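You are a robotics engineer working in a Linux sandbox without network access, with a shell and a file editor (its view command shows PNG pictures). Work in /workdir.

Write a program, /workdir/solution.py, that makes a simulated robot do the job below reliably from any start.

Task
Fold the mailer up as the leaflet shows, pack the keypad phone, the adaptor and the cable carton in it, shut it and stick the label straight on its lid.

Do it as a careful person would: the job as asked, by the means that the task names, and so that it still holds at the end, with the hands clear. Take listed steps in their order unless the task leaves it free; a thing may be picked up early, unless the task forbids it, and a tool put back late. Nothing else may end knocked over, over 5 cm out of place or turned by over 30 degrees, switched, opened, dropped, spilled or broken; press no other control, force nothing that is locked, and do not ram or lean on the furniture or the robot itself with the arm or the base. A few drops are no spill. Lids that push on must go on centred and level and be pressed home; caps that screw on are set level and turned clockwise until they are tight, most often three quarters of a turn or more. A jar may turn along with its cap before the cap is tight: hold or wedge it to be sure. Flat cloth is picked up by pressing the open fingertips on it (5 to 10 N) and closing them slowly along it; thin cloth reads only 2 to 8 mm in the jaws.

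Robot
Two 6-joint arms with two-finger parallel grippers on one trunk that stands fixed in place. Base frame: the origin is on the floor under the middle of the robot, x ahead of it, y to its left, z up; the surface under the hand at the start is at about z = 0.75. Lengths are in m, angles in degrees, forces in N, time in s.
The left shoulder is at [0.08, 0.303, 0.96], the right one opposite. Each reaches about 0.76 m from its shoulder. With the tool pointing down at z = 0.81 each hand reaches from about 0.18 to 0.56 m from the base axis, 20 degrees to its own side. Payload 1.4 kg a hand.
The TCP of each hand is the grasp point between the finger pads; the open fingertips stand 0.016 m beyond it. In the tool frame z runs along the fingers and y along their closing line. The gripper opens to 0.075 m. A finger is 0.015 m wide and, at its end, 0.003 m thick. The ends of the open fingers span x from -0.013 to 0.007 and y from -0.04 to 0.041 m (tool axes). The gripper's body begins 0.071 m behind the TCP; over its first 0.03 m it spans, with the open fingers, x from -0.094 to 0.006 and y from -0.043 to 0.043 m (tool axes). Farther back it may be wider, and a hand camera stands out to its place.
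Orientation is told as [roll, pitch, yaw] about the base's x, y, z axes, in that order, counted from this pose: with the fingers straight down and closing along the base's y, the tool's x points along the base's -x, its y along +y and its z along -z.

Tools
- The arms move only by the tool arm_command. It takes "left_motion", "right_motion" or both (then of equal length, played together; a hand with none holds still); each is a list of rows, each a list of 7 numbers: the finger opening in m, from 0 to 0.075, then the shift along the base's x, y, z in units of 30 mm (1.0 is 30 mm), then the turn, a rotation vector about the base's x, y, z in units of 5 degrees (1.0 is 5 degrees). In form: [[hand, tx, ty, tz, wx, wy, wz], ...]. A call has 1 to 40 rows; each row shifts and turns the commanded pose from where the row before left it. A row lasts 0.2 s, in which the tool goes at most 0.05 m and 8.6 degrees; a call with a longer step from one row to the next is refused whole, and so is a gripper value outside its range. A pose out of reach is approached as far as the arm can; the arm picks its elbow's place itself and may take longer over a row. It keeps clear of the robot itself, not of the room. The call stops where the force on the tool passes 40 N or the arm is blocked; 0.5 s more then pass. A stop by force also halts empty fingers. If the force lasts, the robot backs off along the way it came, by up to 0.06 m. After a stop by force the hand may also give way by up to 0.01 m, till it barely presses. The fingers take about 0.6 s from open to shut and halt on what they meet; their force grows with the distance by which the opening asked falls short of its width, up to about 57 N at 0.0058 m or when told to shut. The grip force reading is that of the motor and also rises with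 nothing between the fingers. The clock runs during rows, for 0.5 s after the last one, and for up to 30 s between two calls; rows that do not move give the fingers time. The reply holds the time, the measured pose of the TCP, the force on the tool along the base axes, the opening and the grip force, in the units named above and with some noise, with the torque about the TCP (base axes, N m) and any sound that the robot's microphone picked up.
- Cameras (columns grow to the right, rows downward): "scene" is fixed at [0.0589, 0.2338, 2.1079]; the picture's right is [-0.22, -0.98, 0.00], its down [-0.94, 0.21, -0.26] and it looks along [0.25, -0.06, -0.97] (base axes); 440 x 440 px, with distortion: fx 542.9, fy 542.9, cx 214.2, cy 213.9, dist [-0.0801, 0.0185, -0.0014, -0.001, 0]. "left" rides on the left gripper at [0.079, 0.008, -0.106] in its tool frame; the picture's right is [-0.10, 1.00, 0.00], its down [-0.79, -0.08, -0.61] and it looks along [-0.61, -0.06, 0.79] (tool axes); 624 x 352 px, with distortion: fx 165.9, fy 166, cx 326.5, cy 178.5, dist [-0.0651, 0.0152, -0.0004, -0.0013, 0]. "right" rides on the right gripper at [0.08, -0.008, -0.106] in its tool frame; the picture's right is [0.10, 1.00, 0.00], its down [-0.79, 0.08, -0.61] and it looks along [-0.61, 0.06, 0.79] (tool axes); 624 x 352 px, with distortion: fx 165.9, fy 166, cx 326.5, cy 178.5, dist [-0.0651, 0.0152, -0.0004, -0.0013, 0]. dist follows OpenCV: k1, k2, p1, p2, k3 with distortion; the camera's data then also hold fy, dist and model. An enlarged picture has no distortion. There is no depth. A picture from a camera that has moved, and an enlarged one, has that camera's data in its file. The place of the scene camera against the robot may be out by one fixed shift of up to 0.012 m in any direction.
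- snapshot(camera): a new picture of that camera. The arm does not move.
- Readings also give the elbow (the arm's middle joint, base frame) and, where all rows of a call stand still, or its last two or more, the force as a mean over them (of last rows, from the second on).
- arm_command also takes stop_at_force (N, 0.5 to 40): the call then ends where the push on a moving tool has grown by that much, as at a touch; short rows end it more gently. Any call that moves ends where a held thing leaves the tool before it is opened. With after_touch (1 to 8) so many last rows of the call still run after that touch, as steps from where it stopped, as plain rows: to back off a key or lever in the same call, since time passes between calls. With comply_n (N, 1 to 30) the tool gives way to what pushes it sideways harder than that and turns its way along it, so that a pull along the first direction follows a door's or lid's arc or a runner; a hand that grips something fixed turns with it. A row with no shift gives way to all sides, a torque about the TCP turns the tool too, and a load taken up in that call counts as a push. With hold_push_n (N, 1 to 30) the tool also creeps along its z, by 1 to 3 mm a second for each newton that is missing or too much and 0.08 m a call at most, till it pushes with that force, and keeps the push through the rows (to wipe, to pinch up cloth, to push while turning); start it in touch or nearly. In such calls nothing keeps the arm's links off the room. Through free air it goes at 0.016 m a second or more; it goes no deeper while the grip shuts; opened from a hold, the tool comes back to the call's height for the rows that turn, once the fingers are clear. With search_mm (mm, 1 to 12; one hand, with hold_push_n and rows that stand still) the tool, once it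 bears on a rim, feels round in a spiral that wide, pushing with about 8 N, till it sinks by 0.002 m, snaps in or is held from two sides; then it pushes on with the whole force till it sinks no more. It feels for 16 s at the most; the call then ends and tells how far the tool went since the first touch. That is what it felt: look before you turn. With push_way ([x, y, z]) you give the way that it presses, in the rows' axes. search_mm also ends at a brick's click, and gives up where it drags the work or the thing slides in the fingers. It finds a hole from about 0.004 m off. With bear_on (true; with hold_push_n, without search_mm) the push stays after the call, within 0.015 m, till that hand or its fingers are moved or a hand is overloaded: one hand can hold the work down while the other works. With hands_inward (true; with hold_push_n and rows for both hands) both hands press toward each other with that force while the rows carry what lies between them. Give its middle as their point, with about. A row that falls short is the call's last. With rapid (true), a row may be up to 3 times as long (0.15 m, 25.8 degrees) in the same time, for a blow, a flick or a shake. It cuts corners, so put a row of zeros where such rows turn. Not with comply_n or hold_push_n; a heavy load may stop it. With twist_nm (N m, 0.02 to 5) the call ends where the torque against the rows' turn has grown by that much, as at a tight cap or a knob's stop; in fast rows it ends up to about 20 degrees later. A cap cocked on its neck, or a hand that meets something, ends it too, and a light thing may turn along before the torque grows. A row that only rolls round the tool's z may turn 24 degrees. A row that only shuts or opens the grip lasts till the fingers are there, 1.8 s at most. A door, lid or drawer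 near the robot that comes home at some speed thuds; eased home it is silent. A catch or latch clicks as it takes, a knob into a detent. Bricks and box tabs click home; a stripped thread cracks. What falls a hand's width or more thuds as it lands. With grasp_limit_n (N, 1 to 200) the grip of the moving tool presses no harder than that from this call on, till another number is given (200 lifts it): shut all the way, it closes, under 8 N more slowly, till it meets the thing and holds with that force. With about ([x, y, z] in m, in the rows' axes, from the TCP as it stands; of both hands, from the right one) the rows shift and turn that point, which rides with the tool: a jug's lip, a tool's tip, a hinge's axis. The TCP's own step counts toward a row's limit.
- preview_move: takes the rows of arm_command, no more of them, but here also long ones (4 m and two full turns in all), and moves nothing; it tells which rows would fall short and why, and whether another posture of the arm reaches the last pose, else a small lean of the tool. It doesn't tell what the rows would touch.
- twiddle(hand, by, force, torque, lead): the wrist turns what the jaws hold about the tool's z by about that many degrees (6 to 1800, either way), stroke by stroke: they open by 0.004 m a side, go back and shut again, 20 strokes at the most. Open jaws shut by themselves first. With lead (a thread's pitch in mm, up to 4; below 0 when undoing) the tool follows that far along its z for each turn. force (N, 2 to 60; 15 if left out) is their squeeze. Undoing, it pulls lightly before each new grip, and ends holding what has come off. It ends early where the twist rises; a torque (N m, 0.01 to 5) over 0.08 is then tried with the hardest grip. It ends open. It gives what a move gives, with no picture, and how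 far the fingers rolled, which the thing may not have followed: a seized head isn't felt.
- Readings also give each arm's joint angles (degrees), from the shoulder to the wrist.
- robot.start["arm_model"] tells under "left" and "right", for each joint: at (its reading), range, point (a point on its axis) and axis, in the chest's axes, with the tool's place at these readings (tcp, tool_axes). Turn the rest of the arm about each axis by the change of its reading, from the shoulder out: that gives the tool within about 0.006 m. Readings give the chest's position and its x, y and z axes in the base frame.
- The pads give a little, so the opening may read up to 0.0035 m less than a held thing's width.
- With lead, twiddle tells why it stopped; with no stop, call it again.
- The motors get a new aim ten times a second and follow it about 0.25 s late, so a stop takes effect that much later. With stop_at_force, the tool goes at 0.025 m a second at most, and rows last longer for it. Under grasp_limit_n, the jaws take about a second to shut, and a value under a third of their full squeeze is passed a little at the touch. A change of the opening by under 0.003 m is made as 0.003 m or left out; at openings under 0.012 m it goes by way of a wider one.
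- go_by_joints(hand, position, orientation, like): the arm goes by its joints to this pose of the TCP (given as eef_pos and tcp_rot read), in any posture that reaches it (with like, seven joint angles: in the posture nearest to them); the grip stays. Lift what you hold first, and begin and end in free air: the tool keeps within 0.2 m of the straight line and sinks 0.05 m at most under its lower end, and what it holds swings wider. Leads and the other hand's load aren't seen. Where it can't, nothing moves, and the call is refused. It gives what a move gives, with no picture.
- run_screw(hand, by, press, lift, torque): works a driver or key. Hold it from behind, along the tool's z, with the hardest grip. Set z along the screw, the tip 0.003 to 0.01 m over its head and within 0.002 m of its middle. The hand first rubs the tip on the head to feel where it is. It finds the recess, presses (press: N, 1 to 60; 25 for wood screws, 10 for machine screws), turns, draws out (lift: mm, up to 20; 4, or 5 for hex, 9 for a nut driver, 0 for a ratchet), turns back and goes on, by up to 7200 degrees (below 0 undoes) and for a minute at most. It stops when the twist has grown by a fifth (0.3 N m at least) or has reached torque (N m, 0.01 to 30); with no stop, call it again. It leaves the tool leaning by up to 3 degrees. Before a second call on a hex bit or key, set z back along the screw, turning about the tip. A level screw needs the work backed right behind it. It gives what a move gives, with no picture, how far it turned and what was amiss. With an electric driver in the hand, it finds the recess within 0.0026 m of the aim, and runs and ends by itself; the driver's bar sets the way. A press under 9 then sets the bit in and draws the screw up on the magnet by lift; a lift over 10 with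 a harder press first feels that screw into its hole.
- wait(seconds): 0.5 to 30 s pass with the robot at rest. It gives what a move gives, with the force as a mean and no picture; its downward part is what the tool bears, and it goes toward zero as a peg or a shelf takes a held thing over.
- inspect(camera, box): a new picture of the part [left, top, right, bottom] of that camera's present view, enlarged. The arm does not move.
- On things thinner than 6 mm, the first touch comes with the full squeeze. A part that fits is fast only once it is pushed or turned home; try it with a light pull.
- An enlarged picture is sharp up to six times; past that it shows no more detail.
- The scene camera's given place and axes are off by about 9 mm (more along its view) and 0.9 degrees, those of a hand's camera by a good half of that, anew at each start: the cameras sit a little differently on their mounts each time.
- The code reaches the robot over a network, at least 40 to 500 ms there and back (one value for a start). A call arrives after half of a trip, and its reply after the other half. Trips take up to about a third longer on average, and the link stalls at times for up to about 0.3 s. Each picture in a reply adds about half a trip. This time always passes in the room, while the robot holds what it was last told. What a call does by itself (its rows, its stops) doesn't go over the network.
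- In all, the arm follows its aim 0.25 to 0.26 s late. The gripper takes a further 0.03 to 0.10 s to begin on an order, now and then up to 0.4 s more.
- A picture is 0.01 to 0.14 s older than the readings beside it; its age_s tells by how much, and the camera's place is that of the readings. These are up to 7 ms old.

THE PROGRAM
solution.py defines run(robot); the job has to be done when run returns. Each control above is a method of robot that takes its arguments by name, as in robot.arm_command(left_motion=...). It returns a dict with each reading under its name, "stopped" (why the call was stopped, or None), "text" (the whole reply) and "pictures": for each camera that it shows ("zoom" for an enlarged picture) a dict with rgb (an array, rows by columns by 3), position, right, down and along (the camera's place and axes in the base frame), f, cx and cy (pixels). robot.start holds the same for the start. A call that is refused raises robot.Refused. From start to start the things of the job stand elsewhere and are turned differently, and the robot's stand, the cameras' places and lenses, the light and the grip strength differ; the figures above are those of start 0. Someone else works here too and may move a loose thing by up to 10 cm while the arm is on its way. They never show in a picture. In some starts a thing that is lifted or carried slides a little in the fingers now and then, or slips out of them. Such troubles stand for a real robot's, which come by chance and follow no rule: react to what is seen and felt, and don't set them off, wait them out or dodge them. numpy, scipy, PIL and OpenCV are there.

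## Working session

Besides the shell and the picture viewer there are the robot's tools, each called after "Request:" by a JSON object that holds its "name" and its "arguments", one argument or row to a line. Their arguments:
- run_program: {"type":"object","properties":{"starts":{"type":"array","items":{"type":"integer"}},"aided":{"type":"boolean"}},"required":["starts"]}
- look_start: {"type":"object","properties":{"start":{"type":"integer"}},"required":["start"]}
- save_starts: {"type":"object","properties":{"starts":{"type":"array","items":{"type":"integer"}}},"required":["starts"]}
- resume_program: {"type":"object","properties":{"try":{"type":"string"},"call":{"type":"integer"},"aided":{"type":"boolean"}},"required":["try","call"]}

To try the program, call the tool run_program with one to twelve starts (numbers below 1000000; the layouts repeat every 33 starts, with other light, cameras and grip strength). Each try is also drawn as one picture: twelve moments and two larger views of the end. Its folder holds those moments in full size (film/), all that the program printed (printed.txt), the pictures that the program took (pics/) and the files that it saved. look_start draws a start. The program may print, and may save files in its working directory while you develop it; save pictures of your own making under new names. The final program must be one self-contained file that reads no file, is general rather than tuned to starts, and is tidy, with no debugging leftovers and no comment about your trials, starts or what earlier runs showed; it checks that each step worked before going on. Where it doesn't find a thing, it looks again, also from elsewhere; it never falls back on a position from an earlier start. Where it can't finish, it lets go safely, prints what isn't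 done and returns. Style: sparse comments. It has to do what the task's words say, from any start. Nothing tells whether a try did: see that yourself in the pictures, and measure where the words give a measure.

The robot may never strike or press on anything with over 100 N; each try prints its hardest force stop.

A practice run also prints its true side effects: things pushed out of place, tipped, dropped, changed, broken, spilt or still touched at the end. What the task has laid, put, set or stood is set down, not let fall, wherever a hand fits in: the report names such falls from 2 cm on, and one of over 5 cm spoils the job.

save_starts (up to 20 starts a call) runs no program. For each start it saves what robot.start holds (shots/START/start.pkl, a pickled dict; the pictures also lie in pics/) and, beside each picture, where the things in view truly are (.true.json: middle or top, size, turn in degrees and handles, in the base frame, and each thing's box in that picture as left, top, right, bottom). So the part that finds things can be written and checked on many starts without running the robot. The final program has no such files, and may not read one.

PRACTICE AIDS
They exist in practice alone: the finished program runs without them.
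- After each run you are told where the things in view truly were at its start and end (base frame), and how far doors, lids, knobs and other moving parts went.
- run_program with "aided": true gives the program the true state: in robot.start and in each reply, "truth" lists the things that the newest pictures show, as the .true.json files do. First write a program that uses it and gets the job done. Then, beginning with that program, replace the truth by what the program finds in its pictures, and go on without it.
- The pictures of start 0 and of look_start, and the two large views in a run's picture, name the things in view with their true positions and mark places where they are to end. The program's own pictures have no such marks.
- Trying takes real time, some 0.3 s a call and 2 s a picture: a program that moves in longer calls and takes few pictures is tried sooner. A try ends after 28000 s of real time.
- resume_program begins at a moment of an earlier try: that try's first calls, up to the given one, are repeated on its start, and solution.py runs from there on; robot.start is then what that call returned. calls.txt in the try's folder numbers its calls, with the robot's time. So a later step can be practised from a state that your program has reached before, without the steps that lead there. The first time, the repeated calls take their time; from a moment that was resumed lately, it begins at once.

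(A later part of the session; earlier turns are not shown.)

Request:
{"name": "run_program", "arguments": {
  "starts": [0,2,4,5,11,17,119,127,131,22],
  "aided": true
}}

```text
start 0: the program ran to its end; ended at 247 s after 142 calls; force stops 0; side effects: none; picture: runs/085_start0/film.png
truly, at the start (base frame, m): mailer middle [0.418, 0.101, 0.751], turned -94.0 degrees; keypad phone middle [0.325, 0.451, 0.758], turned -173.0 degrees; mailer inside top [0.422, 0.101, 0.753], turned -94.0 degrees; adaptor middle [0.433, 0.417, 0.761], turned -119.0 degrees; cable carton middle [0.59, 0.314, 0.759], turned 108.0 degrees; label middle [0.53, -0.126, 0.825], turned -81.0 degrees; mailer right front ear middle [0.326, -0.009, 0.751], turned to -0.0 degrees (shut 90.0, open 0.0); mailer left front ear middle [0.342, 0.223, 0.751], turned to -0.0 degrees (shut 90.0, open 0.0); mailer right outer wall middle [0.409, -0.026, 0.751], turned to -0.0 degrees (shut 90.0, open 0.0); mailer front wall middle [0.333, 0.107, 0.751], turned to 0.0 degrees (shut 90.0, open 0.0); mailer right wall top middle [0.407, -0.061, 0.751], turned to 0.0 degrees (shut 90.0, open 0.0); mailer left inner wall middle [0.431, 0.298, 0.751], turned to 0.0 degrees (shut 90.0, open 0.0); mailer right inner wall middle [0.405, -0.095, 0.751], turned to 0.0 degrees (shut 90.0, open 0.0); mailer left wall top middle [0.429, 0.263, 0.751], turned to 0.0 degrees (shut 90.0, open 0.0); mailer left outer wall middle [0.426, 0.229, 0.751], turned to -0.0 degrees (shut 90.0, open 0.0); green lead middle [0.353, 0.551, 0.752]
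truly, at the end (base frame, m): mailer middle [0.385, 0.076, 0.752], turned -86.0 degrees; keypad phone middle [0.325, 0.451, 0.758], turned -173.0 degrees; mailer inside top [0.389, 0.076, 0.753], turned -86.0 degrees; adaptor middle [0.433, 0.417, 0.761], turned -119.0 degrees; cable carton middle [0.59, 0.314, 0.759], turned 108.0 degrees; label middle [0.53, -0.126, 0.825], turned -81.0 degrees; green lead middle [0.353, 0.551, 0.752]; blue lead middle [0.353, 0.663, 0.752]; green plug middle [0.462, 0.575, 0.756], turned -90.0 degrees; green plug middle [0.462, 0.527, 0.756], turned -90.0 degrees; blue plug middle [0.461, 0.639, 0.755], turned -90.0 degrees; blue plug middle [0.46, 0.687, 0.754], turned -90.0 degrees; yellow plug middle [0.464, 0.749, 0.755], turned -90.0 degrees; mailer left inner wall middle [0.372, 0.272, 0.752], turned to 0.1 degrees (shut 90.0, open 0.0); mailer left wall top middle [0.374, 0.238, 0.752], turned to -0.1 degrees (shut 90.0, open 0.0); mailer left front ear middle [0.294, 0.186, 0.757], turned to 0.0 degrees (shut 90.0, open 0.0)
truly, parts that move: mailer right front ear turns from 90 (shut) to 0 (open) degrees: -0 at the start, -0 to -0 on the way, 0 at the end; mailer left front ear turns from 90 (shut) to 0 (open) degrees: -0 at the start, -0 to -0 on the way, 0 at the end; mailer right outer wall turns from 90 (shut) to 0 (open) degrees: -0 at the start, -0 to 0.1 on the way, 0 at the end; mailer front wall turns from 90 (shut) to 0 (open) degrees: 0 at the start, 0 to 25.4 on the way, 11.3 at the end; mailer right wall top turns from 90 (shut) to 0 (open) degrees: 0 at the start, -0.6 to 0 on the way, -0.6 at the end; mailer left inner wall turns from 90 (shut) to 0 (open) degrees: 0 at the start, 0 to 0.1 on the way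, 0.1 at the end; mailer right inner wall turns from 90 (shut) to 0 (open) degrees: 0 at the start, 0 to 0.8 on the way, 0.6 at the end; mailer left wall top turns from 90 (shut) to 0 (open) degrees: 0 at the start, -0.1 to 0 on the way, -0.1 at the end
bad after fold_ends

start 2: the program ran to its end; ended at 78 s after 52 calls; force stops 0; side effects: none; picture: runs/085_start2/film.png
truly, at the start (base frame, m): mailer middle [0.483, -0.068, 0.751], turned 148.0 degrees; keypad phone middle [0.381, 0.135, 0.758], turned 111.0 degrees; mailer inside top [0.481, -0.072, 0.753], turned 148.0 degrees; adaptor middle [0.494, 0.232, 0.761], turned 131.0 degrees; cable carton middle [0.721, 0.096, 0.759], turned -59.0 degrees; label middle [0.469, -0.414, 0.825], turned -79.0 degrees; mailer right lid wing middle [0.301, -0.154, 0.751], turned to 0.0 degrees (shut 90.0, open 0.0); mailer right back ear middle [0.34, -0.077, 0.751], turned to 0.0 degrees (shut 90.0, open 0.0); mailer lid middle [0.392, -0.212, 0.751], turned to -0.0 degrees (shut 90.0, open 0.0); mailer back wall middle [0.437, -0.141, 0.751], turned to -0.0 degrees (shut 90.0, open 0.0); mailer right outer wall middle [0.375, 0.0, 0.751], turned to -0.0 degrees (shut 90.0, open 0.0); mailer right wall top middle [0.345, 0.018, 0.751], turned to 0.0 degrees (shut 90.0, open 0.0); mailer right inner wall middle [0.316, 0.037, 0.751], turned to 0.0 degrees (shut 90.0, open 0.0); mailer tuck flap middle [0.35, -0.279, 0.751], turned to -0.0 degrees (shut 90.0, open 0.0); blue lead middle [0.403, 0.463, 0.752]; mailer right front ear middle [0.429, 0.065, 0.751], turned to -0.0 degrees (shut 90.0, open 0.0)
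truly, at the end (base frame, m): mailer middle [0.483, -0.068, 0.751], turned 148.0 degrees; keypad phone middle [0.381, 0.135, 0.758], turned 111.0 degrees; mailer inside top [0.481, -0.072, 0.753], turned 148.0 degrees; adaptor middle [0.494, 0.232, 0.761], turned 131.0 degrees; cable carton middle [0.721, 0.096, 0.759], turned -59.0 degrees; label middle [0.469, -0.414, 0.825], turned -79.0 degrees; blue lead middle [0.403, 0.463, 0.752]; mailer tuck flap middle [0.35, -0.279, 0.751], turned to -0.0 degrees (shut 90.0, open 0.0); label feeder middle [0.519, -0.405, 0.787], turned -79.0 degrees; green lead middle [0.403, 0.351, 0.752]; yellow plug middle [0.514, 0.549, 0.755], turned -90.0 degrees; blue plug middle [0.51, 0.487, 0.754], turned -90.0 degrees; blue plug middle [0.511, 0.439, 0.755], turned -90.0 degrees; mailer lid middle [0.392, -0.212, 0.751], turned to -0.0 degrees (shut 90.0, open 0.0); mailer left lid wing middle [0.483, -0.269, 0.751], turned to 0.0 degrees (shut 90.0, open 0.0); green plug middle [0.512, 0.375, 0.756], turned -90.0 degrees
truly, parts that move: mailer right lid wing turns from 90 (shut) to 0 (open) degrees: 0 at the start, 0 to 0 on the way, 0 at the end; mailer right back ear turns from 90 (shut) to 0 (open) degrees: 0 at the start, 0 to 0 on the way, 0 at the end; mailer lid turns from 90 (shut) to 0 (open) degrees: -0 at the start, -0 to -0 on the way, -0 at the end; mailer back wall turns from 90 (shut) to 0 (open) degrees: -0 at the start, -0 to -0 on the way, -0 at the end; mailer right outer wall turns from 90 (shut) to 0 (open) degrees: -0 at the start, -0 to -0 on the way, -0 at the end; mailer right wall top turns from 90 (shut) to 0 (open) degrees: 0 at the start, 0 to 0 on the way, 0 at the end; mailer right inner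 wall turns from 90 (shut) to 0 (open) degrees: 0 at the start, 0 to 0 on the way, 0 at the end; mailer tuck flap turns from 90 (shut) to 0 (open) degrees: -0 at the start, -0 to -0 on the way, -0 at the end
exception in make_room

start 4: the program ran to its end; ended at 93 s after 51 calls; force stops 0; side effects: none; picture: runs/085_start4/film.png
truly, at the start (base frame, m): mailer middle [0.406, -0.109, 0.751], turned 16.0 degrees; keypad phone middle [0.24, 0.252, 0.758], turned 155.0 degrees; mailer inside top [0.405, -0.105, 0.753], turned 16.0 degrees; adaptor middle [0.479, 0.223, 0.761], turned 14.0 degrees; cable carton middle [0.356, 0.3, 0.759], turned -62.0 degrees; label middle [0.437, -0.281, 0.825], turned -102.0 degrees; mailer left outer wall middle [0.284, -0.145, 0.751], turned to -0.0 degrees (shut 90.0, open 0.0); mailer left back ear middle [0.271, -0.061, 0.751], turned to 0.0 degrees (shut 90.0, open 0.0); mailer left wall top middle [0.25, -0.154, 0.751], turned to 0.0 degrees (shut 90.0, open 0.0); mailer back wall middle [0.382, -0.027, 0.751], turned to -0.0 degrees (shut 90.0, open 0.0); blue lead middle [0.303, 0.513, 0.752]; mailer left inner wall middle [0.217, -0.164, 0.751], turned to 0.0 degrees (shut 90.0, open 0.0); green lead middle [0.303, 0.401, 0.752]; mailer left front ear middle [0.318, -0.222, 0.751], turned to -0.0 degrees (shut 90.0, open 0.0); mailer left lid wing middle [0.256, 0.024, 0.751], turned to 0.0 degrees (shut 90.0, open 0.0); mailer front wall middle [0.43, -0.191, 0.751], turned to 0.0 degrees (shut 90.0, open 0.0)
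truly, at the end (base frame, m): mailer middle [0.406, -0.109, 0.751], turned 16.0 degrees; keypad phone middle [0.24, 0.252, 0.758], turned 155.0 degrees; mailer inside top [0.405, -0.105, 0.753], turned 16.0 degrees; adaptor middle [0.479, 0.223, 0.761], turned 14.0 degrees; cable carton middle [0.356, 0.3, 0.759], turned -62.0 degrees; label middle [0.437, -0.281, 0.825], turned -102.0 degrees; blue lead middle [0.303, 0.513, 0.752]; green lead middle [0.303, 0.401, 0.752]; blue plug middle [0.41, 0.537, 0.754], turned -90.0 degrees; blue plug middle [0.411, 0.489, 0.755], turned -90.0 degrees; yellow plug middle [0.414, 0.599, 0.755], turned -90.0 degrees; green plug middle [0.412, 0.425, 0.756], turned -90.0 degrees; green plug middle [0.412, 0.377, 0.756], turned -90.0 degrees; mailer left front ear middle [0.318, -0.222, 0.751], turned to -0.0 degrees (shut 90.0, open 0.0); label feeder middle [0.487, -0.292, 0.787], turned -102.0 degrees; mailer left inner wall middle [0.217, -0.164, 0.751], turned to 0.0 degrees (shut 90.0, open 0.0)
truly, parts that move: mailer left outer wall turns from 90 (shut) to 0 (open) degrees: -0 at the start, -0 to -0 on the way, -0 at the end; mailer left back ear turns from 90 (shut) to 0 (open) degrees: 0 at the start, 0 to 0 on the way, 0 at the end; mailer left wall top turns from 90 (shut) to 0 (open) degrees: 0 at the start, 0 to 0 on the way, 0 at the end; mailer back wall turns from 90 (shut) to 0 (open) degrees: -0 at the start, -0 to -0 on the way, -0 at the end; mailer left inner wall turns from 90 (shut) to 0 (open) degrees: 0 at the start, 0 to 0 on the way, 0 at the end; mailer left front ear turns from 90 (shut) to 0 (open) degrees: -0 at the start, -0 to -0 on the way, -0 at the end; mailer left lid wing turns from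 90 (shut) to 0 (open) degrees: 0 at the start, 0 to 0 on the way, 0 at the end; mailer front wall turns from 90 (shut) to 0 (open) degrees: 0 at the start, 0 to 0 on the way, 0 at the end
exception in make_room

start 5: the program ran to its end; ended at 178 s after 72 calls; force stops 0; side effects: none; picture: runs/085_start5/film.png
truly, at the start (base frame, m): mailer middle [0.326, 0.066, 0.751], turned -107.0 degrees; keypad phone middle [0.229, 0.319, 0.758], turned -3.0 degrees; mailer inside top [0.33, 0.065, 0.753], turned -107.0 degrees; adaptor middle [0.342, 0.374, 0.761], turned 0.0 degrees; cable carton middle [0.524, 0.248, 0.759], turned -1.0 degrees; label middle [0.403, -0.262, 0.825], turned -94.0 degrees; mailer right outer wall middle [0.288, -0.055, 0.751], turned to -0.0 degrees (shut 90.0, open 0.0); mailer right wall top middle [0.278, -0.089, 0.751], turned to 0.0 degrees (shut 90.0, open 0.0); mailer right front ear middle [0.211, -0.02, 0.751], turned to -0.0 degrees (shut 90.0, open 0.0); mailer left front ear middle [0.28, 0.202, 0.751], turned to -0.0 degrees (shut 90.0, open 0.0); mailer right inner wall middle [0.268, -0.121, 0.751], turned to 0.0 degrees (shut 90.0, open 0.0); mailer left wall top middle [0.374, 0.221, 0.751], turned to 0.0 degrees (shut 90.0, open 0.0); mailer left inner wall middle [0.384, 0.254, 0.751], turned to 0.0 degrees (shut 90.0, open 0.0); mailer left outer wall middle [0.364, 0.188, 0.751], turned to -0.0 degrees (shut 90.0, open 0.0); mailer right back ear middle [0.372, -0.07, 0.751], turned to 0.0 degrees (shut 90.0, open 0.0); mailer front wall middle [0.245, 0.092, 0.751], turned to 0.0 degrees (shut 90.0, open 0.0)
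truly, at the end (base frame, m): mailer middle [0.326, 0.066, 0.751], turned -107.0 degrees; keypad phone middle [0.229, 0.319, 0.758], turned -3.0 degrees; mailer inside top [0.33, 0.065, 0.753], turned -107.0 degrees; adaptor middle [0.342, 0.374, 0.761], turned 0.0 degrees; cable carton middle [0.524, 0.248, 0.759], turned -1.0 degrees; label middle [0.403, -0.262, 0.825], turned -94.0 degrees; blue lead middle [0.303, 0.563, 0.752]; green lead middle [0.303, 0.451, 0.752]; blue plug middle [0.411, 0.539, 0.755], turned -90.0 degrees; blue plug middle [0.41, 0.587, 0.754], turned -90.0 degrees; green plug middle [0.412, 0.475, 0.756], turned -90.0 degrees; yellow plug middle [0.414, 0.649, 0.755], turned -90.0 degrees; green plug middle [0.412, 0.427, 0.756], turned -90.0 degrees; label feeder middle [0.454, -0.265, 0.787], turned -94.0 degrees; mailer left inner wall middle [0.384, 0.254, 0.751], turned to 0.0 degrees (shut 90.0, open 0.0); mailer left front ear middle [0.28, 0.202, 0.751], turned to -0.0 degrees (shut 90.0, open 0.0)
truly, parts that move: mailer right outer wall turns from 90 (shut) to 0 (open) degrees: -0 at the start, -0 to -0 on the way, -0 at the end; mailer right wall top turns from 90 (shut) to 0 (open) degrees: 0 at the start, 0 to 0 on the way, 0 at the end; mailer right front ear turns from 90 (shut) to 0 (open) degrees: -0 at the start, -0 to -0 on the way, -0 at the end; mailer left front ear turns from 90 (shut) to 0 (open) degrees: -0 at the start, -0 to -0 on the way, -0 at the end; mailer right inner wall turns from 90 (shut) to 0 (open) degrees: 0 at the start, 0 to 0 on the way, 0 at the end; mailer left wall top turns from 90 (shut) to 0 (open) degrees: 0 at the start, 0 to 0 on the way, 0 at the end; mailer left inner wall turns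 from 90 (shut) to 0 (open) degrees: 0 at the start, 0 to 0 on the way, 0 at the end; mailer left outer wall turns from 90 (shut) to 0 (open) degrees: -0 at the start, -0 to -0 on the way, -0 at the end
exception in make_room

start 11: the program ran to its end; ended at 71 s after 51 calls; force stops 0; side effects: none; picture: runs/085_start11/film.png
truly, at the start (base frame, m): mailer middle [0.465, 0.104, 0.751], turned -177.0 degrees; keypad phone middle [0.408, 0.281, 0.758], turned -75.0 degrees; mailer inside top [0.465, 0.1, 0.753], turned -177.0 degrees; adaptor middle [0.623, 0.292, 0.761], turned 116.0 degrees; cable carton middle [0.514, 0.367, 0.759], turned 28.0 degrees; label middle [0.39, -0.315, 0.825], turned -90.0 degrees; mailer right back ear middle [0.353, 0.015, 0.751], turned to 0.0 degrees (shut 90.0, open 0.0); mailer right lid wing middle [0.365, -0.07, 0.751], turned to 0.0 degrees (shut 90.0, open 0.0); mailer right inner wall middle [0.269, 0.095, 0.751], turned to 0.0 degrees (shut 90.0, open 0.0); mailer right wall top middle [0.303, 0.097, 0.751], turned to 0.0 degrees (shut 90.0, open 0.0); mailer right outer wall middle [0.338, 0.098, 0.751], turned to -0.0 degrees (shut 90.0, open 0.0); mailer right front ear middle [0.345, 0.183, 0.751], turned to -0.0 degrees (shut 90.0, open 0.0); mailer back wall middle [0.469, 0.018, 0.751], turned to -0.0 degrees (shut 90.0, open 0.0); mailer lid middle [0.473, -0.065, 0.751], turned to -0.0 degrees (shut 90.0, open 0.0); mailer front wall middle [0.461, 0.189, 0.751], turned to 0.0 degrees (shut 90.0, open 0.0); mailer tuck flap middle [0.476, -0.145, 0.751], turned to -0.0 degrees (shut 90.0, open 0.0)
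truly, at the end (base frame, m): mailer middle [0.465, 0.104, 0.751], turned -177.0 degrees; keypad phone middle [0.408, 0.281, 0.758], turned -75.0 degrees; mailer inside top [0.465, 0.1, 0.753], turned -177.0 degrees; adaptor middle [0.623, 0.292, 0.761], turned 116.0 degrees; cable carton middle [0.514, 0.367, 0.759], turned 28.0 degrees; label middle [0.39, -0.315, 0.825], turned -90.0 degrees; blue lead middle [0.353, 0.563, 0.752]; green lead middle [0.353, 0.451, 0.752]; label feeder middle [0.441, -0.315, 0.787], turned -90.0 degrees; blue plug middle [0.461, 0.539, 0.755], turned -90.0 degrees; blue plug middle [0.46, 0.587, 0.754], turned -90.0 degrees; green plug middle [0.462, 0.475, 0.756], turned -90.0 degrees; yellow plug middle [0.464, 0.649, 0.755], turned -90.0 degrees; green plug middle [0.462, 0.427, 0.756], turned -90.0 degrees; mailer right front ear middle [0.345, 0.183, 0.751], turned to -0.0 degrees (shut 90.0, open 0.0)
truly, parts that move: mailer right back ear turns from 90 (shut) to 0 (open) degrees: 0 at the start, 0 to 0 on the way, 0 at the end; mailer right lid wing turns from 90 (shut) to 0 (open) degrees: 0 at the start, 0 to 0 on the way, 0 at the end; mailer right inner wall turns from 90 (shut) to 0 (open) degrees: 0 at the start, 0 to 0 on the way, 0 at the end; mailer right wall top turns from 90 (shut) to 0 (open) degrees: 0 at the start, 0 to 0 on the way, 0 at the end; mailer right outer wall turns from 90 (shut) to 0 (open) degrees: -0 at the start, -0 to -0 on the way, -0 at the end; mailer right front ear turns from 90 (shut) to 0 (open) degrees: -0 at the start, -0 to -0 on the way, -0 at the end; mailer back wall turns from 90 (shut) to 0 (open) degrees: -0 at the start, -0 to -0 on the way, -0 at the end; mailer lid turns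 from 90 (shut) to 0 (open) degrees: -0 at the start, -0 to -0 on the way, -0 at the end
exception in make_room

start 17: the program ran to its end; ended at 4 s after 4 calls; force stops 0; side effects: none; picture: runs/085_start17/film.png
truly, at the start (base frame, m): mailer middle [0.538, 0.035, 0.751], turned 90.0 degrees; keypad phone middle [0.413, 0.391, 0.758], turned 21.0 degrees; mailer inside top [0.534, 0.035, 0.753], turned 90.0 degrees; adaptor middle [0.431, 0.252, 0.761], turned 166.0 degrees; cable carton middle [0.592, 0.378, 0.759], turned -127.0 degrees; label middle [0.621, -0.251, 0.825], turned -93.0 degrees; mailer tuck flap middle [0.289, 0.037, 0.751], turned to -0.0 degrees (shut 90.0, open 0.0); mailer left lid wing middle [0.368, -0.071, 0.751], turned to 0.0 degrees (shut 90.0, open 0.0); mailer lid middle [0.369, 0.037, 0.751], turned to -0.0 degrees (shut 90.0, open 0.0); blue lead middle [0.453, 0.613, 0.752]; green lead middle [0.453, 0.501, 0.752]; mailer left back ear middle [0.453, -0.08, 0.751], turned to 0.0 degrees (shut 90.0, open 0.0); mailer back wall middle [0.453, 0.036, 0.751], turned to -0.0 degrees (shut 90.0, open 0.0); mailer right lid wing middle [0.37, 0.144, 0.751], turned to 0.0 degrees (shut 90.0, open 0.0); mailer right back ear middle [0.455, 0.152, 0.751], turned to 0.0 degrees (shut 90.0, open 0.0); mailer left outer wall middle [0.537, -0.092, 0.751], turned to -0.0 degrees (shut 90.0, open 0.0)
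truly, at the end (base frame, m): mailer middle [0.538, 0.035, 0.751], turned 90.0 degrees; keypad phone middle [0.413, 0.391, 0.758], turned 21.0 degrees; mailer inside top [0.534, 0.035, 0.753], turned 90.0 degrees; adaptor middle [0.431, 0.252, 0.761], turned 166.0 degrees; cable carton middle [0.592, 0.378, 0.759], turned -127.0 degrees; label middle [0.621, -0.251, 0.825], turned -93.0 degrees; green lead middle [0.453, 0.501, 0.752]; blue lead middle [0.453, 0.613, 0.752]; green plug middle [0.562, 0.525, 0.756], turned -90.0 degrees; green plug middle [0.562, 0.477, 0.756], turned -90.0 degrees; blue plug middle [0.561, 0.589, 0.755], turned -90.0 degrees; blue plug middle [0.56, 0.637, 0.754], turned -90.0 degrees; yellow plug middle [0.564, 0.699, 0.755], turned -90.0 degrees
truly, parts that move: mailer tuck flap turns from 90 (shut) to 0 (open) degrees: -0 at the start, -0 to -0 on the way, -0 at the end; mailer left lid wing turns from 90 (shut) to 0 (open) degrees: 0 at the start, 0 to 0 on the way, 0 at the end; mailer lid turns from 90 (shut) to 0 (open) degrees: -0 at the start, -0 to -0 on the way, -0 at the end; mailer left back ear turns from 90 (shut) to 0 (open) degrees: 0 at the start, 0 to 0 on the way, 0 at the end; mailer back wall turns from 90 (shut) to 0 (open) degrees: -0 at the start, -0 to -0 on the way, -0 at the end; mailer right lid wing turns from 90 (shut) to 0 (open) degrees: 0 at the start, 0 to 0 on the way, 0 at the end; mailer right back ear turns from 90 (shut) to 0 (open) degrees: 0 at the start, 0 to 0 on the way, 0 at the end; mailer left outer wall turns from 90 (shut) to 0 (open) degrees: -0 at the start, -0 to -0 on the way, -0 at the end
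exception in survey

start 119: the program ran to its end; ended at 426 s after 235 calls; force stops 0; side effects: mp box right front ear is still touched; picture: runs/085_start119/film.png
truly, at the start (base frame, m): mailer middle [0.461, 0.042, 0.751], turned -98.0 degrees; keypad phone middle [0.453, 0.373, 0.758], turned -63.0 degrees; mailer inside top [0.465, 0.041, 0.753], turned -98.0 degrees; adaptor middle [0.601, 0.234, 0.761], turned -79.0 degrees; cable carton middle [0.655, 0.341, 0.759], turned -84.0 degrees; label middle [0.602, -0.214, 0.825], turned -70.0 degrees; mailer left front ear middle [0.393, 0.168, 0.751], turned to -0.0 degrees (shut 90.0, open 0.0); mailer left inner wall middle [0.487, 0.236, 0.751], turned to 0.0 degrees (shut 90.0, open 0.0); mailer left wall top middle [0.483, 0.202, 0.751], turned to 0.0 degrees (shut 90.0, open 0.0); mailer left outer wall middle [0.478, 0.168, 0.751], turned to -0.0 degrees (shut 90.0, open 0.0); green lead middle [0.453, 0.501, 0.752]; mailer front wall middle [0.377, 0.053, 0.751], turned to 0.0 degrees (shut 90.0, open 0.0); mailer left back ear middle [0.56, 0.145, 0.751], turned to 0.0 degrees (shut 90.0, open 0.0); green plug middle [0.562, 0.477, 0.756], turned -90.0 degrees; mailer right inner wall middle [0.435, -0.153, 0.751], turned to 0.0 degrees (shut 90.0, open 0.0); green plug middle [0.562, 0.525, 0.756], turned -90.0 degrees
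truly, at the end (base frame, m): mailer middle [0.425, 0.028, 0.751], turned -90.0 degrees; keypad phone middle [0.453, 0.373, 0.758], turned -63.0 degrees; mailer inside top [0.429, 0.029, 0.753], turned -90.0 degrees; adaptor middle [0.601, 0.234, 0.761], turned -79.0 degrees; cable carton middle [0.655, 0.341, 0.759], turned -84.0 degrees; label middle [0.602, -0.214, 0.825], turned -70.0 degrees; mailer right front ear middle [0.395, -0.065, 0.782], turned to 87.8 degrees (shut 90.0, open 0.0); mailer right outer wall middle [0.426, -0.099, 0.752], turned to 0.1 degrees (shut 90.0, open 0.0); mailer right wall top middle [0.426, -0.134, 0.752], turned to -0.9 degrees (shut 90.0, open 0.0); mailer left front ear middle [0.394, 0.12, 0.782], turned to 92.7 degrees (shut 90.0, open 0.0); mailer right back ear middle [0.491, -0.088, 0.779], turned to -1.3 degrees (shut 90.0, open 0.0); mailer front wall middle [0.371, 0.028, 0.783], turned to 89.8 degrees (shut 90.0, open 0.0); mailer right inner wall middle [0.426, -0.168, 0.752], turned to 0.8 degrees (shut 90.0, open 0.0); mailer back wall middle [0.49, 0.029, 0.781], turned to 69.3 degrees (shut 90.0, open 0.0); mailer left outer wall middle [0.425, 0.156, 0.752], turned to 0.1 degrees (shut 90.0, open 0.0); mailer left back ear middle [0.467, 0.122, 0.788], turned to 87.3 degrees (shut 90.0, open 0.0)
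truly, parts that move: mailer left front ear turns from 90 (shut) to 0 (open) degrees: -0 at the start, -0 to 172 on the way, 92.7 at the end; mailer left inner wall turns from 90 (shut) to 0 (open) degrees: 0 at the start, -0.1 to 0.1 on the way, -0.1 at the end; mailer left wall top turns from 90 (shut) to 0 (open) degrees: 0 at the start, -0.1 to 0 on the way, -0.1 at the end; mailer left outer wall turns from 90 (shut) to 0 (open) degrees: -0 at the start, -0 to 2.3 on the way, 0.1 at the end; mailer front wall turns from 90 (shut) to 0 (open) degrees: 0 at the start, 0 to 99.9 on the way, 89.8 at the end; mailer left back ear turns from 90 (shut) to 0 (open) degrees: 0 at the start, -14.5 to 168.8 on the way, 87.3 at the end; mailer right inner wall turns from 90 (shut) to 0 (open) degrees: 0 at the start, 0 to 1.4 on the way, 0.8 at the end; mailer back wall turns from 90 (shut) to 0 (open) degrees: -0 at the start, -0 to 144.1 on the way, 69.3 at the end
bad after fold_right_ears

start 127: the program ran to its end; ended at 445 s after 247 calls; force stops 0; side effects: mp box right front ear is still touched; picture: runs/085_start127/film.png
truly, at the start (base frame, m): mailer middle [0.466, 0.089, 0.751], turned -100.0 degrees; keypad phone middle [0.377, 0.296, 0.758], turned 161.0 degrees; mailer inside top [0.47, 0.088, 0.753], turned -100.0 degrees; adaptor middle [0.508, 0.393, 0.761], turned -114.0 degrees; cable carton middle [0.63, 0.278, 0.759], turned 123.0 degrees; label middle [0.536, -0.263, 0.825], turned -58.0 degrees; mailer left front ear middle [0.404, 0.218, 0.751], turned to -0.0 degrees (shut 90.0, open 0.0); mailer right front ear middle [0.363, -0.011, 0.751], turned to -0.0 degrees (shut 90.0, open 0.0); mailer front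 wall middle [0.383, 0.104, 0.751], turned to 0.0 degrees (shut 90.0, open 0.0); mailer left outer wall middle [0.489, 0.215, 0.751], turned to -0.0 degrees (shut 90.0, open 0.0); mailer left wall top middle [0.495, 0.249, 0.751], turned to 0.0 degrees (shut 90.0, open 0.0); mailer right outer wall middle [0.444, -0.036, 0.751], turned to -0.0 degrees (shut 90.0, open 0.0); mailer right wall top middle [0.438, -0.071, 0.751], turned to 0.0 degrees (shut 90.0, open 0.0); mailer right inner wall middle [0.432, -0.104, 0.751], turned to 0.0 degrees (shut 90.0, open 0.0); mailer left inner wall middle [0.501, 0.283, 0.751], turned to 0.0 degrees (shut 90.0, open 0.0); mailer left back ear middle [0.57, 0.189, 0.751], turned to 0.0 degrees (shut 90.0, open 0.0)
truly, at the end (base frame, m): mailer middle [0.409, 0.051, 0.752], turned -93.0 degrees; keypad phone middle [0.404, 0.379, 0.758], turned 89.0 degrees; mailer inside top [0.413, 0.051, 0.753], turned -93.0 degrees; adaptor middle [0.508, 0.393, 0.761], turned -114.0 degrees; cable carton middle [0.63, 0.278, 0.759], turned 123.0 degrees; label middle [0.536, -0.263, 0.825], turned -58.0 degrees; mailer right front ear middle [0.373, -0.039, 0.782], turned to 91.9 degrees (shut 90.0, open 0.0); mailer right outer wall middle [0.403, -0.077, 0.752], turned to 0.4 degrees (shut 90.0, open 0.0); mailer right back ear middle [0.448, -0.062, 0.784], turned to 40.6 degrees (shut 90.0, open 0.0); mailer right wall top middle [0.401, -0.111, 0.752], turned to -0.8 degrees (shut 90.0, open 0.0); mailer left front ear middle [0.382, 0.144, 0.783], turned to 91.0 degrees (shut 90.0, open 0.0); mailer front wall middle [0.354, 0.053, 0.783], turned to 88.0 degrees (shut 90.0, open 0.0); mailer right inner wall middle [0.399,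 -0.146, 0.752], turned to 0.7 degrees (shut 90.0, open 0.0); mailer back wall middle [0.469, 0.048, 0.783], turned to 78.4 degrees (shut 90.0, open 0.0); mailer left back ear middle [0.45, 0.142, 0.786], turned to 88.9 degrees (shut 90.0, open 0.0); mailer right lid wing middle [0.48, -0.06, 0.865], turned to 0.1 degrees (shut 90.0, open 0.0)
truly, parts that move: mailer left front ear turns from 90 (shut) to 0 (open) degrees: -0 at the start, -0 to 172 on the way, 91 at the end; mailer right front ear turns from 90 (shut) to 0 (open) degrees: -0 at the start, -0 to 172 on the way, 91.9 at the end; mailer front wall turns from 90 (shut) to 0 (open) degrees: 0 at the start, 0 to 101.8 on the way, 88 at the end; mailer left outer wall turns from 90 (shut) to 0 (open) degrees: -0 at the start, -0 to 2.9 on the way, 0.4 at the end; mailer left wall top turns from 90 (shut) to 0 (open) degrees: 0 at the start, -0.1 to 0 on the way, -0 at the end; mailer right outer wall turns from 90 (shut) to 0 (open) degrees: -0 at the start, -0 to 2.7 on the way, 0.4 at the end; mailer right wall top turns from 90 (shut) to 0 (open) degrees: 0 at the start, -1 to 1.9 on the way, -0.8 at the end; mailer right inner wall turns from 90 (shut) to 0 (open) degrees: 0 at the start, 0 to 1.5 on the way, 0.7 at the end
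bad after fold_right_ears

start 131: the program ran to its end; ended at 618 s after 341 calls; force stops 0; side effects: none; picture: runs/085_start131/film.png
truly, at the start (base frame, m): mailer middle [0.434, 0.085, 0.751], turned -79.0 degrees; keypad phone middle [0.374, 0.376, 0.758], turned 110.0 degrees; mailer inside top [0.438, 0.086, 0.753], turned -79.0 degrees; adaptor middle [0.508, 0.472, 0.761], turned -110.0 degrees; cable carton middle [0.573, 0.357, 0.759], turned 13.0 degrees; label middle [0.558, -0.219, 0.825], turned -51.0 degrees; mailer right front ear middle [0.374, -0.045, 0.751], turned to -0.0 degrees (shut 90.0, open 0.0); mailer front wall middle [0.351, 0.068, 0.751], turned to 0.0 degrees (shut 90.0, open 0.0); mailer right outer wall middle [0.459, -0.04, 0.751], turned to -0.0 degrees (shut 90.0, open 0.0); mailer right wall top middle [0.466, -0.074, 0.751], turned to 0.0 degrees (shut 90.0, open 0.0); mailer right inner wall middle [0.472, -0.108, 0.751], turned to 0.0 degrees (shut 90.0, open 0.0); mailer left front ear middle [0.329, 0.183, 0.751], turned to -0.0 degrees (shut 90.0, open 0.0); green lead middle [0.403, 0.551, 0.752]; mailer right back ear middle [0.539, -0.013, 0.751], turned to 0.0 degrees (shut 90.0, open 0.0); mailer left outer wall middle [0.409, 0.21, 0.751], turned to -0.0 degrees (shut 90.0, open 0.0); mailer back wall middle [0.518, 0.102, 0.751], turned to -0.0 degrees (shut 90.0, open 0.0)
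truly, at the end (base frame, m): mailer middle [0.403, 0.063, 0.751], turned -85.0 degrees; keypad phone middle [0.374, 0.376, 0.758], turned 110.0 degrees; mailer inside top [0.407, 0.063, 0.753], turned -85.0 degrees; adaptor middle [0.508, 0.472, 0.761], turned -110.0 degrees; cable carton middle [0.573, 0.357, 0.759], turned 13.0 degrees; label middle [0.558, -0.219, 0.825], turned -51.0 degrees; green lead middle [0.403, 0.551, 0.752]; blue lead middle [0.403, 0.663, 0.752]; green plug middle [0.512, 0.575, 0.756], turned -90.0 degrees; green plug middle [0.512, 0.527, 0.756], turned -90.0 degrees; blue plug middle [0.511, 0.639, 0.755], turned -90.0 degrees; blue plug middle [0.51, 0.687, 0.754], turned -90.0 degrees; yellow plug middle [0.514, 0.749, 0.755], turned -90.0 degrees
truly, parts that move: mailer right front ear turns from 90 (shut) to 0 (open) degrees: -0 at the start, -0 to 172 on the way, 89.5 at the end; mailer front wall turns from 90 (shut) to 0 (open) degrees: 0 at the start, 0 to 100.1 on the way, 89.1 at the end; mailer right outer wall turns from 90 (shut) to 0 (open) degrees: -0 at the start, -0.1 to 90.4 on the way, 89.6 at the end; mailer right wall top turns from 90 (shut) to 0 (open) degrees: 0 at the start, -1 to 98.4 on the way, 84.5 at the end; mailer right inner wall turns from 90 (shut) to 0 (open) degrees: 0 at the start, 0 to 109.4 on the way, 94.8 at the end; mailer left front ear turns from 90 (shut) to 0 (open) degrees: -0 at the start, -0 to 172 on the way, 89.5 at the end; mailer right back ear turns from 90 (shut) to 0 (open) degrees: 0 at the start, -15.6 to 163.5 on the way, 89.5 at the end; mailer left outer wall turns from 90 (shut) to 0 (open) degrees: -0 at the start, -0 to 90.4 on the way, 89.6 at the end
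exception in pack_all

start 22: the program ran to its end; ended at 297 s after 165 calls; force stops 1, the hardest at 40 N; side effects: none; picture: runs/085_start22/film.png
truly, at the start (base frame, m): mailer middle [0.383, -0.005, 0.751], turned -96.0 degrees; keypad phone middle [0.407, 0.303, 0.758], turned 165.0 degrees; mailer inside top [0.387, -0.005, 0.753], turned -96.0 degrees; adaptor middle [0.557, 0.204, 0.761], turned -84.0 degrees; cable carton middle [0.68, 0.129, 0.759], turned 166.0 degrees; label middle [0.544, -0.313, 0.825], turned -106.0 degrees; mailer right front ear middle [0.287, -0.111, 0.751], turned to -0.0 degrees (shut 90.0, open 0.0); mailer right outer wall middle [0.369, -0.132, 0.751], turned to -0.0 degrees (shut 90.0, open 0.0); mailer right wall top middle [0.365, -0.166, 0.751], turned to 0.0 degrees (shut 90.0, open 0.0); mailer front wall middle [0.299, 0.005, 0.751], turned to -0.0 degrees (shut 90.0, open 0.0); mailer right inner wall middle [0.361, -0.2, 0.751], turned to 0.0 degrees (shut 90.0, open 0.0); mailer right back ear middle [0.454, -0.13, 0.751], turned to 0.0 degrees (shut 90.0, open 0.0); mailer back wall middle [0.468, -0.014, 0.751], turned to -0.0 degrees (shut 90.0, open 0.0); mailer left front ear middle [0.313, 0.12, 0.751], turned to -0.0 degrees (shut 90.0, open 0.0); mailer left wall top middle [0.401, 0.157, 0.751], turned to 0.0 degrees (shut 90.0, open 0.0); mailer left inner wall middle [0.405, 0.191, 0.751], turned to 0.0 degrees (shut 90.0, open 0.0)
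truly, at the end (base frame, m): mailer middle [0.385, -0.032, 0.752], turned -82.0 degrees; keypad phone middle [0.407, 0.303, 0.758], turned 165.0 degrees; mailer inside top [0.389, -0.031, 0.753], turned -82.0 degrees; adaptor middle [0.557, 0.204, 0.761], turned -84.0 degrees; cable carton middle [0.68, 0.129, 0.759], turned 166.0 degrees; label middle [0.544, -0.313, 0.825], turned -106.0 degrees; blue lead middle [0.403, 0.513, 0.752]; green lead middle [0.403, 0.401, 0.752]; blue plug middle [0.51, 0.537, 0.754], turned -90.0 degrees; yellow plug middle [0.514, 0.599, 0.755], turned -90.0 degrees; blue plug middle [0.511, 0.489, 0.755], turned -90.0 degrees; green plug middle [0.512, 0.425, 0.756], turned -90.0 degrees; mailer right inner wall middle [0.414, -0.226, 0.752], turned to 0.8 degrees (shut 90.0, open 0.0); green plug middle [0.512, 0.377, 0.756], turned -90.0 degrees; mailer right front ear middle [0.32, -0.159, 0.76], turned to 0.1 degrees (shut 90.0, open 0.0); mailer right wall top middle [0.409, -0.192, 0.752], turned to -0.7 degrees (shut 90.0, open 0.0)
truly, parts that move: mailer right front ear turns from 90 (shut) to 0 (open) degrees: -0 at the start, -0 to 0.1 on the way, 0.1 at the end; mailer right outer wall turns from 90 (shut) to 0 (open) degrees: -0 at the start, -0.2 to 0.3 on the way, -0 at the end; mailer right wall top turns from 90 (shut) to 0 (open) degrees: 0 at the start, -0.7 to 0 on the way, -0.7 at the end; mailer front wall turns from 90 (shut) to 0 (open) degrees: -0 at the start, -0 to 42.7 on the way, 15.5 at the end; mailer right inner wall turns from 90 (shut) to 0 (open) degrees: 0 at the start, 0 to 0.9 on the way, 0.8 at the end; mailer right back ear turns from 90 (shut) to 0 (open) degrees: 0 at the start, 0 to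 0 on the way, 0 at the end; mailer back wall turns from 90 (shut) to 0 (open) degrees: -0 at the start, -0.1 to 0.1 on the way, -0 at the end; mailer left front ear turns from 90 (shut) to 0 (open) degrees: -0 at the start, -0 to 0.1 on the way, 0.1 at the end
bad after fold_ends
```

```bash
cd /workdir; for d in runs/085_*; do echo "== $d"; grep -E '^#### (FAIL|ABORT)|Error|Trouble:' $d/log.txt | cut -c1-200; grep -E '^#### [a-z]' $d/log.txt | tail -1; done
```

```text
== runs/085_start0
#### ABORT fold_ends
#### fold_ends call 142 t=247 real 348
== runs/085_start11
#### FAIL make_room Traceback (most recent call last):
<run_path>.Trouble: the keypad phone could not be moved aside
#### survey call 21 t=26 real 54
== runs/085_start119
#### ABORT fold_right_ears
#### fold_right_ears call 235 t=426 real 869
== runs/085_start127
#### ABORT fold_right_ears
#### fold_right_ears call 247 t=445 real 818
== runs/085_start131
#### FAIL pack_all Traceback (most recent call last):
<run_path>.Trouble: the keypad phone could not be packed
#### fold_right_side call 299 t=552 real 1049
== runs/085_start17
#### FAIL survey Traceback (most recent call last):
<run_path>.Trouble: the flat mailer is not to be seen
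== runs/085_start2
#### FAIL make_room Traceback (most recent call last):
<run_path>.Trouble: the keypad phone could not be moved aside
#### survey call 22 t=25 real 55
== runs/085_start22
#### ABORT fold_ends
#### fold_ends call 165 t=296 real 428
== runs/085_start4
#### FAIL make_room Traceback (most recent call last):
<run_path>.Trouble: the keypad phone could not be moved aside
#### survey call 21 t=32 real 63
== runs/085_start5
#### FAIL make_room Traceback (most recent call last):
<run_path>.Trouble: the keypad phone could not be moved aside
#### survey call 21 t=28 real 54
```

```bash
cd /workdir; for s in 11 2 4 5; do echo "== $s"; grep -E '^   \.' runs/085_start$s/log.txt | cut -c1-170 | head -22; done; cat runs/085_start17/log.txt | head; grep -A30 '#### fold_right_side' runs/085_start131/log.txt | cut -c1-170
```

```text
== 11
   .find_blank (0.454 0.137 -87) [34 10  1] 0 t0
   .calibrate [0.1 0.2 0.2 0.  0.1] (0.461 0.108 -87) [4 3 1] -0 t0
   .find_blank (0.461 0.108 -87) [5 4 1] -0 t0
   .find_label (0.391 -0.311 1) [-1 -4 75] -1 t0
   .spot keypad phone (0.402 0.284 16) [ 4 -4  8] -1 t0
   .spot adaptor (0.629 0.304 208) [11  8 11] -2 t0
   .spot cable carton (0.509 0.373 -62) [8 1 9] 0 t0
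   .plan 7.0 (0.405 0.070 5) (0.405 0.070 5) (0.405 0.070 5) (0.410 0.150 0) (0.400 0.060 5) (0.400 0.060 5) ['keypad phone'] edge 0.228
   .spot keypad phone (0.402 0.284 18) [ 4 -5  8] -3 t0
   .spot keypad phone None None
   .pick False keypad phone (0, 27) w71
   .spot keypad phone (0.402 0.284 18) [ 4 -5  8] -3 t0
   .spot keypad phone None None
   .pick False keypad phone (0, 27) w71
   .spot keypad phone (0.402 0.284 18) [ 4 -5  8] -3 t0
   .spot keypad phone None None
   .pick False keypad phone (0, 27) w71
   .spot keypad phone (0.402 0.284 18) [ 4 -5  8] -3 t0
   .spot keypad phone None None
   .pick False keypad phone (0, 27) w71
   .spot keypad phone (0.402 0.284 18) [ 4 -5  8] -3 t0
   .spot keypad phone None None
== 2
   .find_blank (0.503 -0.061 -122) [ 17 -14   1] -0 t0
   .calibrate [0.  0.1 0.1 0.1 0.1] (0.483 -0.061 -122) [6 4 1] -0 t0
   .find_blank (0.483 -0.061 -122) [6 4 1] -0 t0
   .find_label (0.473 -0.407 11) [-5 -6 75] -0 t0
   .spot keypad phone (0.380 0.142 22) [-2 -6  8] -1 t0
   .spot adaptor (0.500 0.250 224) [16  8 11] -3 t0
   .spot cable carton None None
   .spot cable carton (0.720 0.107 32) [-5 -9  9] -1 t0
   .plan 6.0 (0.385 -0.010 15) (0.400 0.010 10) (0.400 0.010 10) (0.405 0.060 5) (0.405 0.060 5) (0.405 0.060 5) ['keypad phone'] edge 0.278
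   .spot keypad phone (0.380 0.142 24) [-2 -6  8] -3 t0
   .spot keypad phone None None
   .pick False keypad phone (0, 27) w72
   .spot keypad phone (0.380 0.142 24) [-2 -6  8] -3 t0
   .spot keypad phone None None
   .pick False keypad phone (0, 27) w72
   .spot keypad phone (0.380 0.142 24) [-2 -6  8] -3 t0
   .spot keypad phone None None
   .pick False keypad phone (0, 27) w72
   .spot keypad phone (0.380 0.142 24) [-2 -6  8] -3 t0
   .spot keypad phone None None
   .pick False keypad phone (0, 27) w72
   .spot keypad phone (0.380 0.142 24) [-2 -6  8] -3 t0
== 4
   .find_blank (0.405 -0.104 106) [-5  1  1] -0 t0
   .calibrate [0.  0.2 0.1 0.4 0.3] (0.408 -0.106 107) [-2  3  1] -1 t0
   .find_blank (0.408 -0.106 107) [-2  3  1] -1 t0
   .find_label (0.441 -0.277 -11) [-3 -4 75] -1 t0
   .spot keypad phone (0.237 0.252 66) [ 1 -2  8] -1 t0
   .spot adaptor (0.478 0.218 104) [ 5 -2 11] 0 t0
   .spot cable carton (0.352 0.302 30) [ 3 -3  9] -2 t0
   .plan 39.4 (0.355 0.040 20) (0.400 0.060 10) (0.395 0.050 10) (0.400 0.180 5) (0.400 0.060 5) (0.400 0.060 5) ['keypad phone', 'adaptor', 'cable carton'] edge 0.173
   .spot keypad phone (0.237 0.252 66) [ 1 -2  8] -1 t0
   .spot keypad phone None None
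   .pick False keypad phone (0, 27) w72
   .spot keypad phone (0.237 0.252 66) [ 1 -2  8] -1 t0
   .spot keypad phone None None
   .pick False keypad phone (0, 27) w72
   .spot keypad phone (0.236 0.251 66) [ 3 -3  8] -1 t0
   .spot keypad phone None None
   .pick False keypad phone (0, 27) w72
   .spot keypad phone (0.236 0.251 66) [ 3 -3  8] -1 t0
   .spot keypad phone None None
   .pick False keypad phone (0, 27) w72
   .spot keypad phone (0.236 0.251 66) [ 3 -3  8] -1 t0
   .spot keypad phone None None
== 5
   .find_blank (0.320 0.064 -17) [5 3 1] 0 t0
   .calibrate [0.  0.1 0.1 0.1 0.2] (0.316 0.066 -18) [10  3  1] 1 t0
   .find_blank (0.315 0.066 -18) [10  3  1] 1 t0
   .find_label (0.391 -0.263 -4) [12  2 75] 0 t0
   .spot keypad phone (0.220 0.322 -94) [2 9 8] 1 t0
   .spot adaptor (0.333 0.366 90) [ 8 -9 11] 0 t0
   .spot cable carton (0.516 0.248 -94) [-1  8  9] 3 t0
   .plan 39.1 (0.355 0.060 20) (0.405 0.090 10) (0.410 0.060 5) (0.410 0.180 0) (0.400 0.080 5) (0.400 0.080 5) ['keypad phone', 'cable carton'] edge 0.168
   .spot keypad phone (0.220 0.320 -94) [0 9 8] 1 t0
   .spot keypad phone (0.219 0.318 -94) [-2 10  8] 1 t0
   .pick False keypad phone (0, 20) w24
   .spot keypad phone (0.220 0.320 -94) [0 9 8] 1 t0
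   .spot keypad phone (0.219 0.318 -94) [-2 10  8] 1 t0
   .pick False keypad phone (0, 20) w24
   .spot keypad phone (0.220 0.320 -94) [0 9 8] 1 t0
   .spot keypad phone (0.218 0.317 86) [  3 -10   8] 1 t0
   .pick False keypad phone (0, 20) w12
   .spot keypad phone (0.220 0.320 -94) [0 9 8] 1 t0
   .spot keypad phone (0.218 0.316 86) [  4 -10   8] 1 t0
   .pick False keypad phone (0, 20) w12
   .spot keypad phone (0.220 0.320 -94) [0 9 8] 1 t0
   .spot keypad phone (0.219 0.318 -94) [-2 10  8] 1 t0
#### FAIL survey Traceback (most recent call last):
  File "solution.py", line 2074, in steps
    try: step()
         ~~~~^^
  File "solution.py", line 1752, in survey
    self.find_blank()
    ~~~~~~~~~~~~~~~^^
  File "solution.py", line 2025, in g
    r = f(self, *a, **k)
  File "solution.py", line 1064, in find_blank
#### fold_right_side call 299 t=552 real 1049
299 #### m[-3 5 1] 0 
== ckpt fold_right_side call 299
   .spot keypad phone (0.382 0.373 20) [-6  5  8] 0 t0
301 pick+4 L[0 316 132] F[-1 -1 -1] w72 m[-3 5 1] 0 lbe=90 lfe=90 liw=98 low=90 lwt=82
302 pick+5 L[2 315 68] F[0 1 1] w72 m[-3 5 1] 0 lbe=90 lfe=90 liw=98 low=90 lwt=82
   .spot keypad phone None None
   .pick False keypad phone (0, 27) w72
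304 withdraw+1 L[4 316 111] F[0 -1 -1] w72 m[-3 5 1] 0 lbe=90 lfe=90 liw=98 low=90 lwt=82
   .spot keypad phone (0.382 0.373 20) [-6  5  8] 0 t0
307 pick+4 L[3 315 133] F[-2 1 -1] w72 m[-3 5 1] 0 lbe=90 lfe=90 liw=98 low=90 lwt=82
308 pick+5 L[3 315 69] F[0 -1 1] w72 m[-3 5 1] 0 lbe=90 lfe=90 liw=98 low=90 lwt=82
   .spot keypad phone None None
   .pick False keypad phone (0, 27) w72
310 withdraw+1 L[4 316 110] F[0 1 -1] w72 m[-3 5 1] 0 lbe=90 lfe=90 liw=98 low=90 lwt=82
   .spot keypad phone (0.382 0.373 20) [-6  5  8] 0 t0
313 pick+4 L[3 314 132] F[-2 0 1] w72 m[-3 5 1] 0 lbe=90 lfe=90 liw=98 low=90 lwt=82
314 pick+5 L[3 314 69] F[0 1 2] w72 m[-3 5 1] 0 lbe=90 lfe=90 liw=98 low=90 lwt=82
   .spot keypad phone None None
   .pick False keypad phone (0, 27) w72
316 withdraw+1 L[5 315 111] F[-1 0 -1] w72 m[-3 5 1] 0 lbe=90 lfe=90 liw=98 low=90 lwt=82
   .spot keypad phone (0.382 0.373 20) [-6  5  8] 0 t0
319 pick+4 L[3 315 133] F[-2 -1 0] w72 m[-3 5 1] 0 lbe=90 lfe=90 liw=98 low=90 lwt=82
320 pick+5 L[4 315 68] F[1 0 1] w72 m[-3 5 1] 0 lbe=90 lfe=90 liw=98 low=90 lwt=82
   .spot keypad phone None None
   .pick False keypad phone (0, 27) w72
322 withdraw+1 L[5 316 110] F[1 -1 -1] w72 m[-3 5 1] 0 lbe=90 lfe=90 liw=98 low=90 lwt=82
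   .spot keypad phone (0.382 0.373 20) [-6  5  8] 0 t0
325 pick+4 L[4 315 134] F[-1 0 -1] w72 m[-3 5 1] 0 lbe=90 lfe=90 liw=98 low=90 lwt=82
326 pick+5 L[4 316 69] F[0 1 1] w72 m[-3 5 1] 0 lbe=90 lfe=90 liw=98 low=90 lwt=82
   .spot keypad phone None None
```

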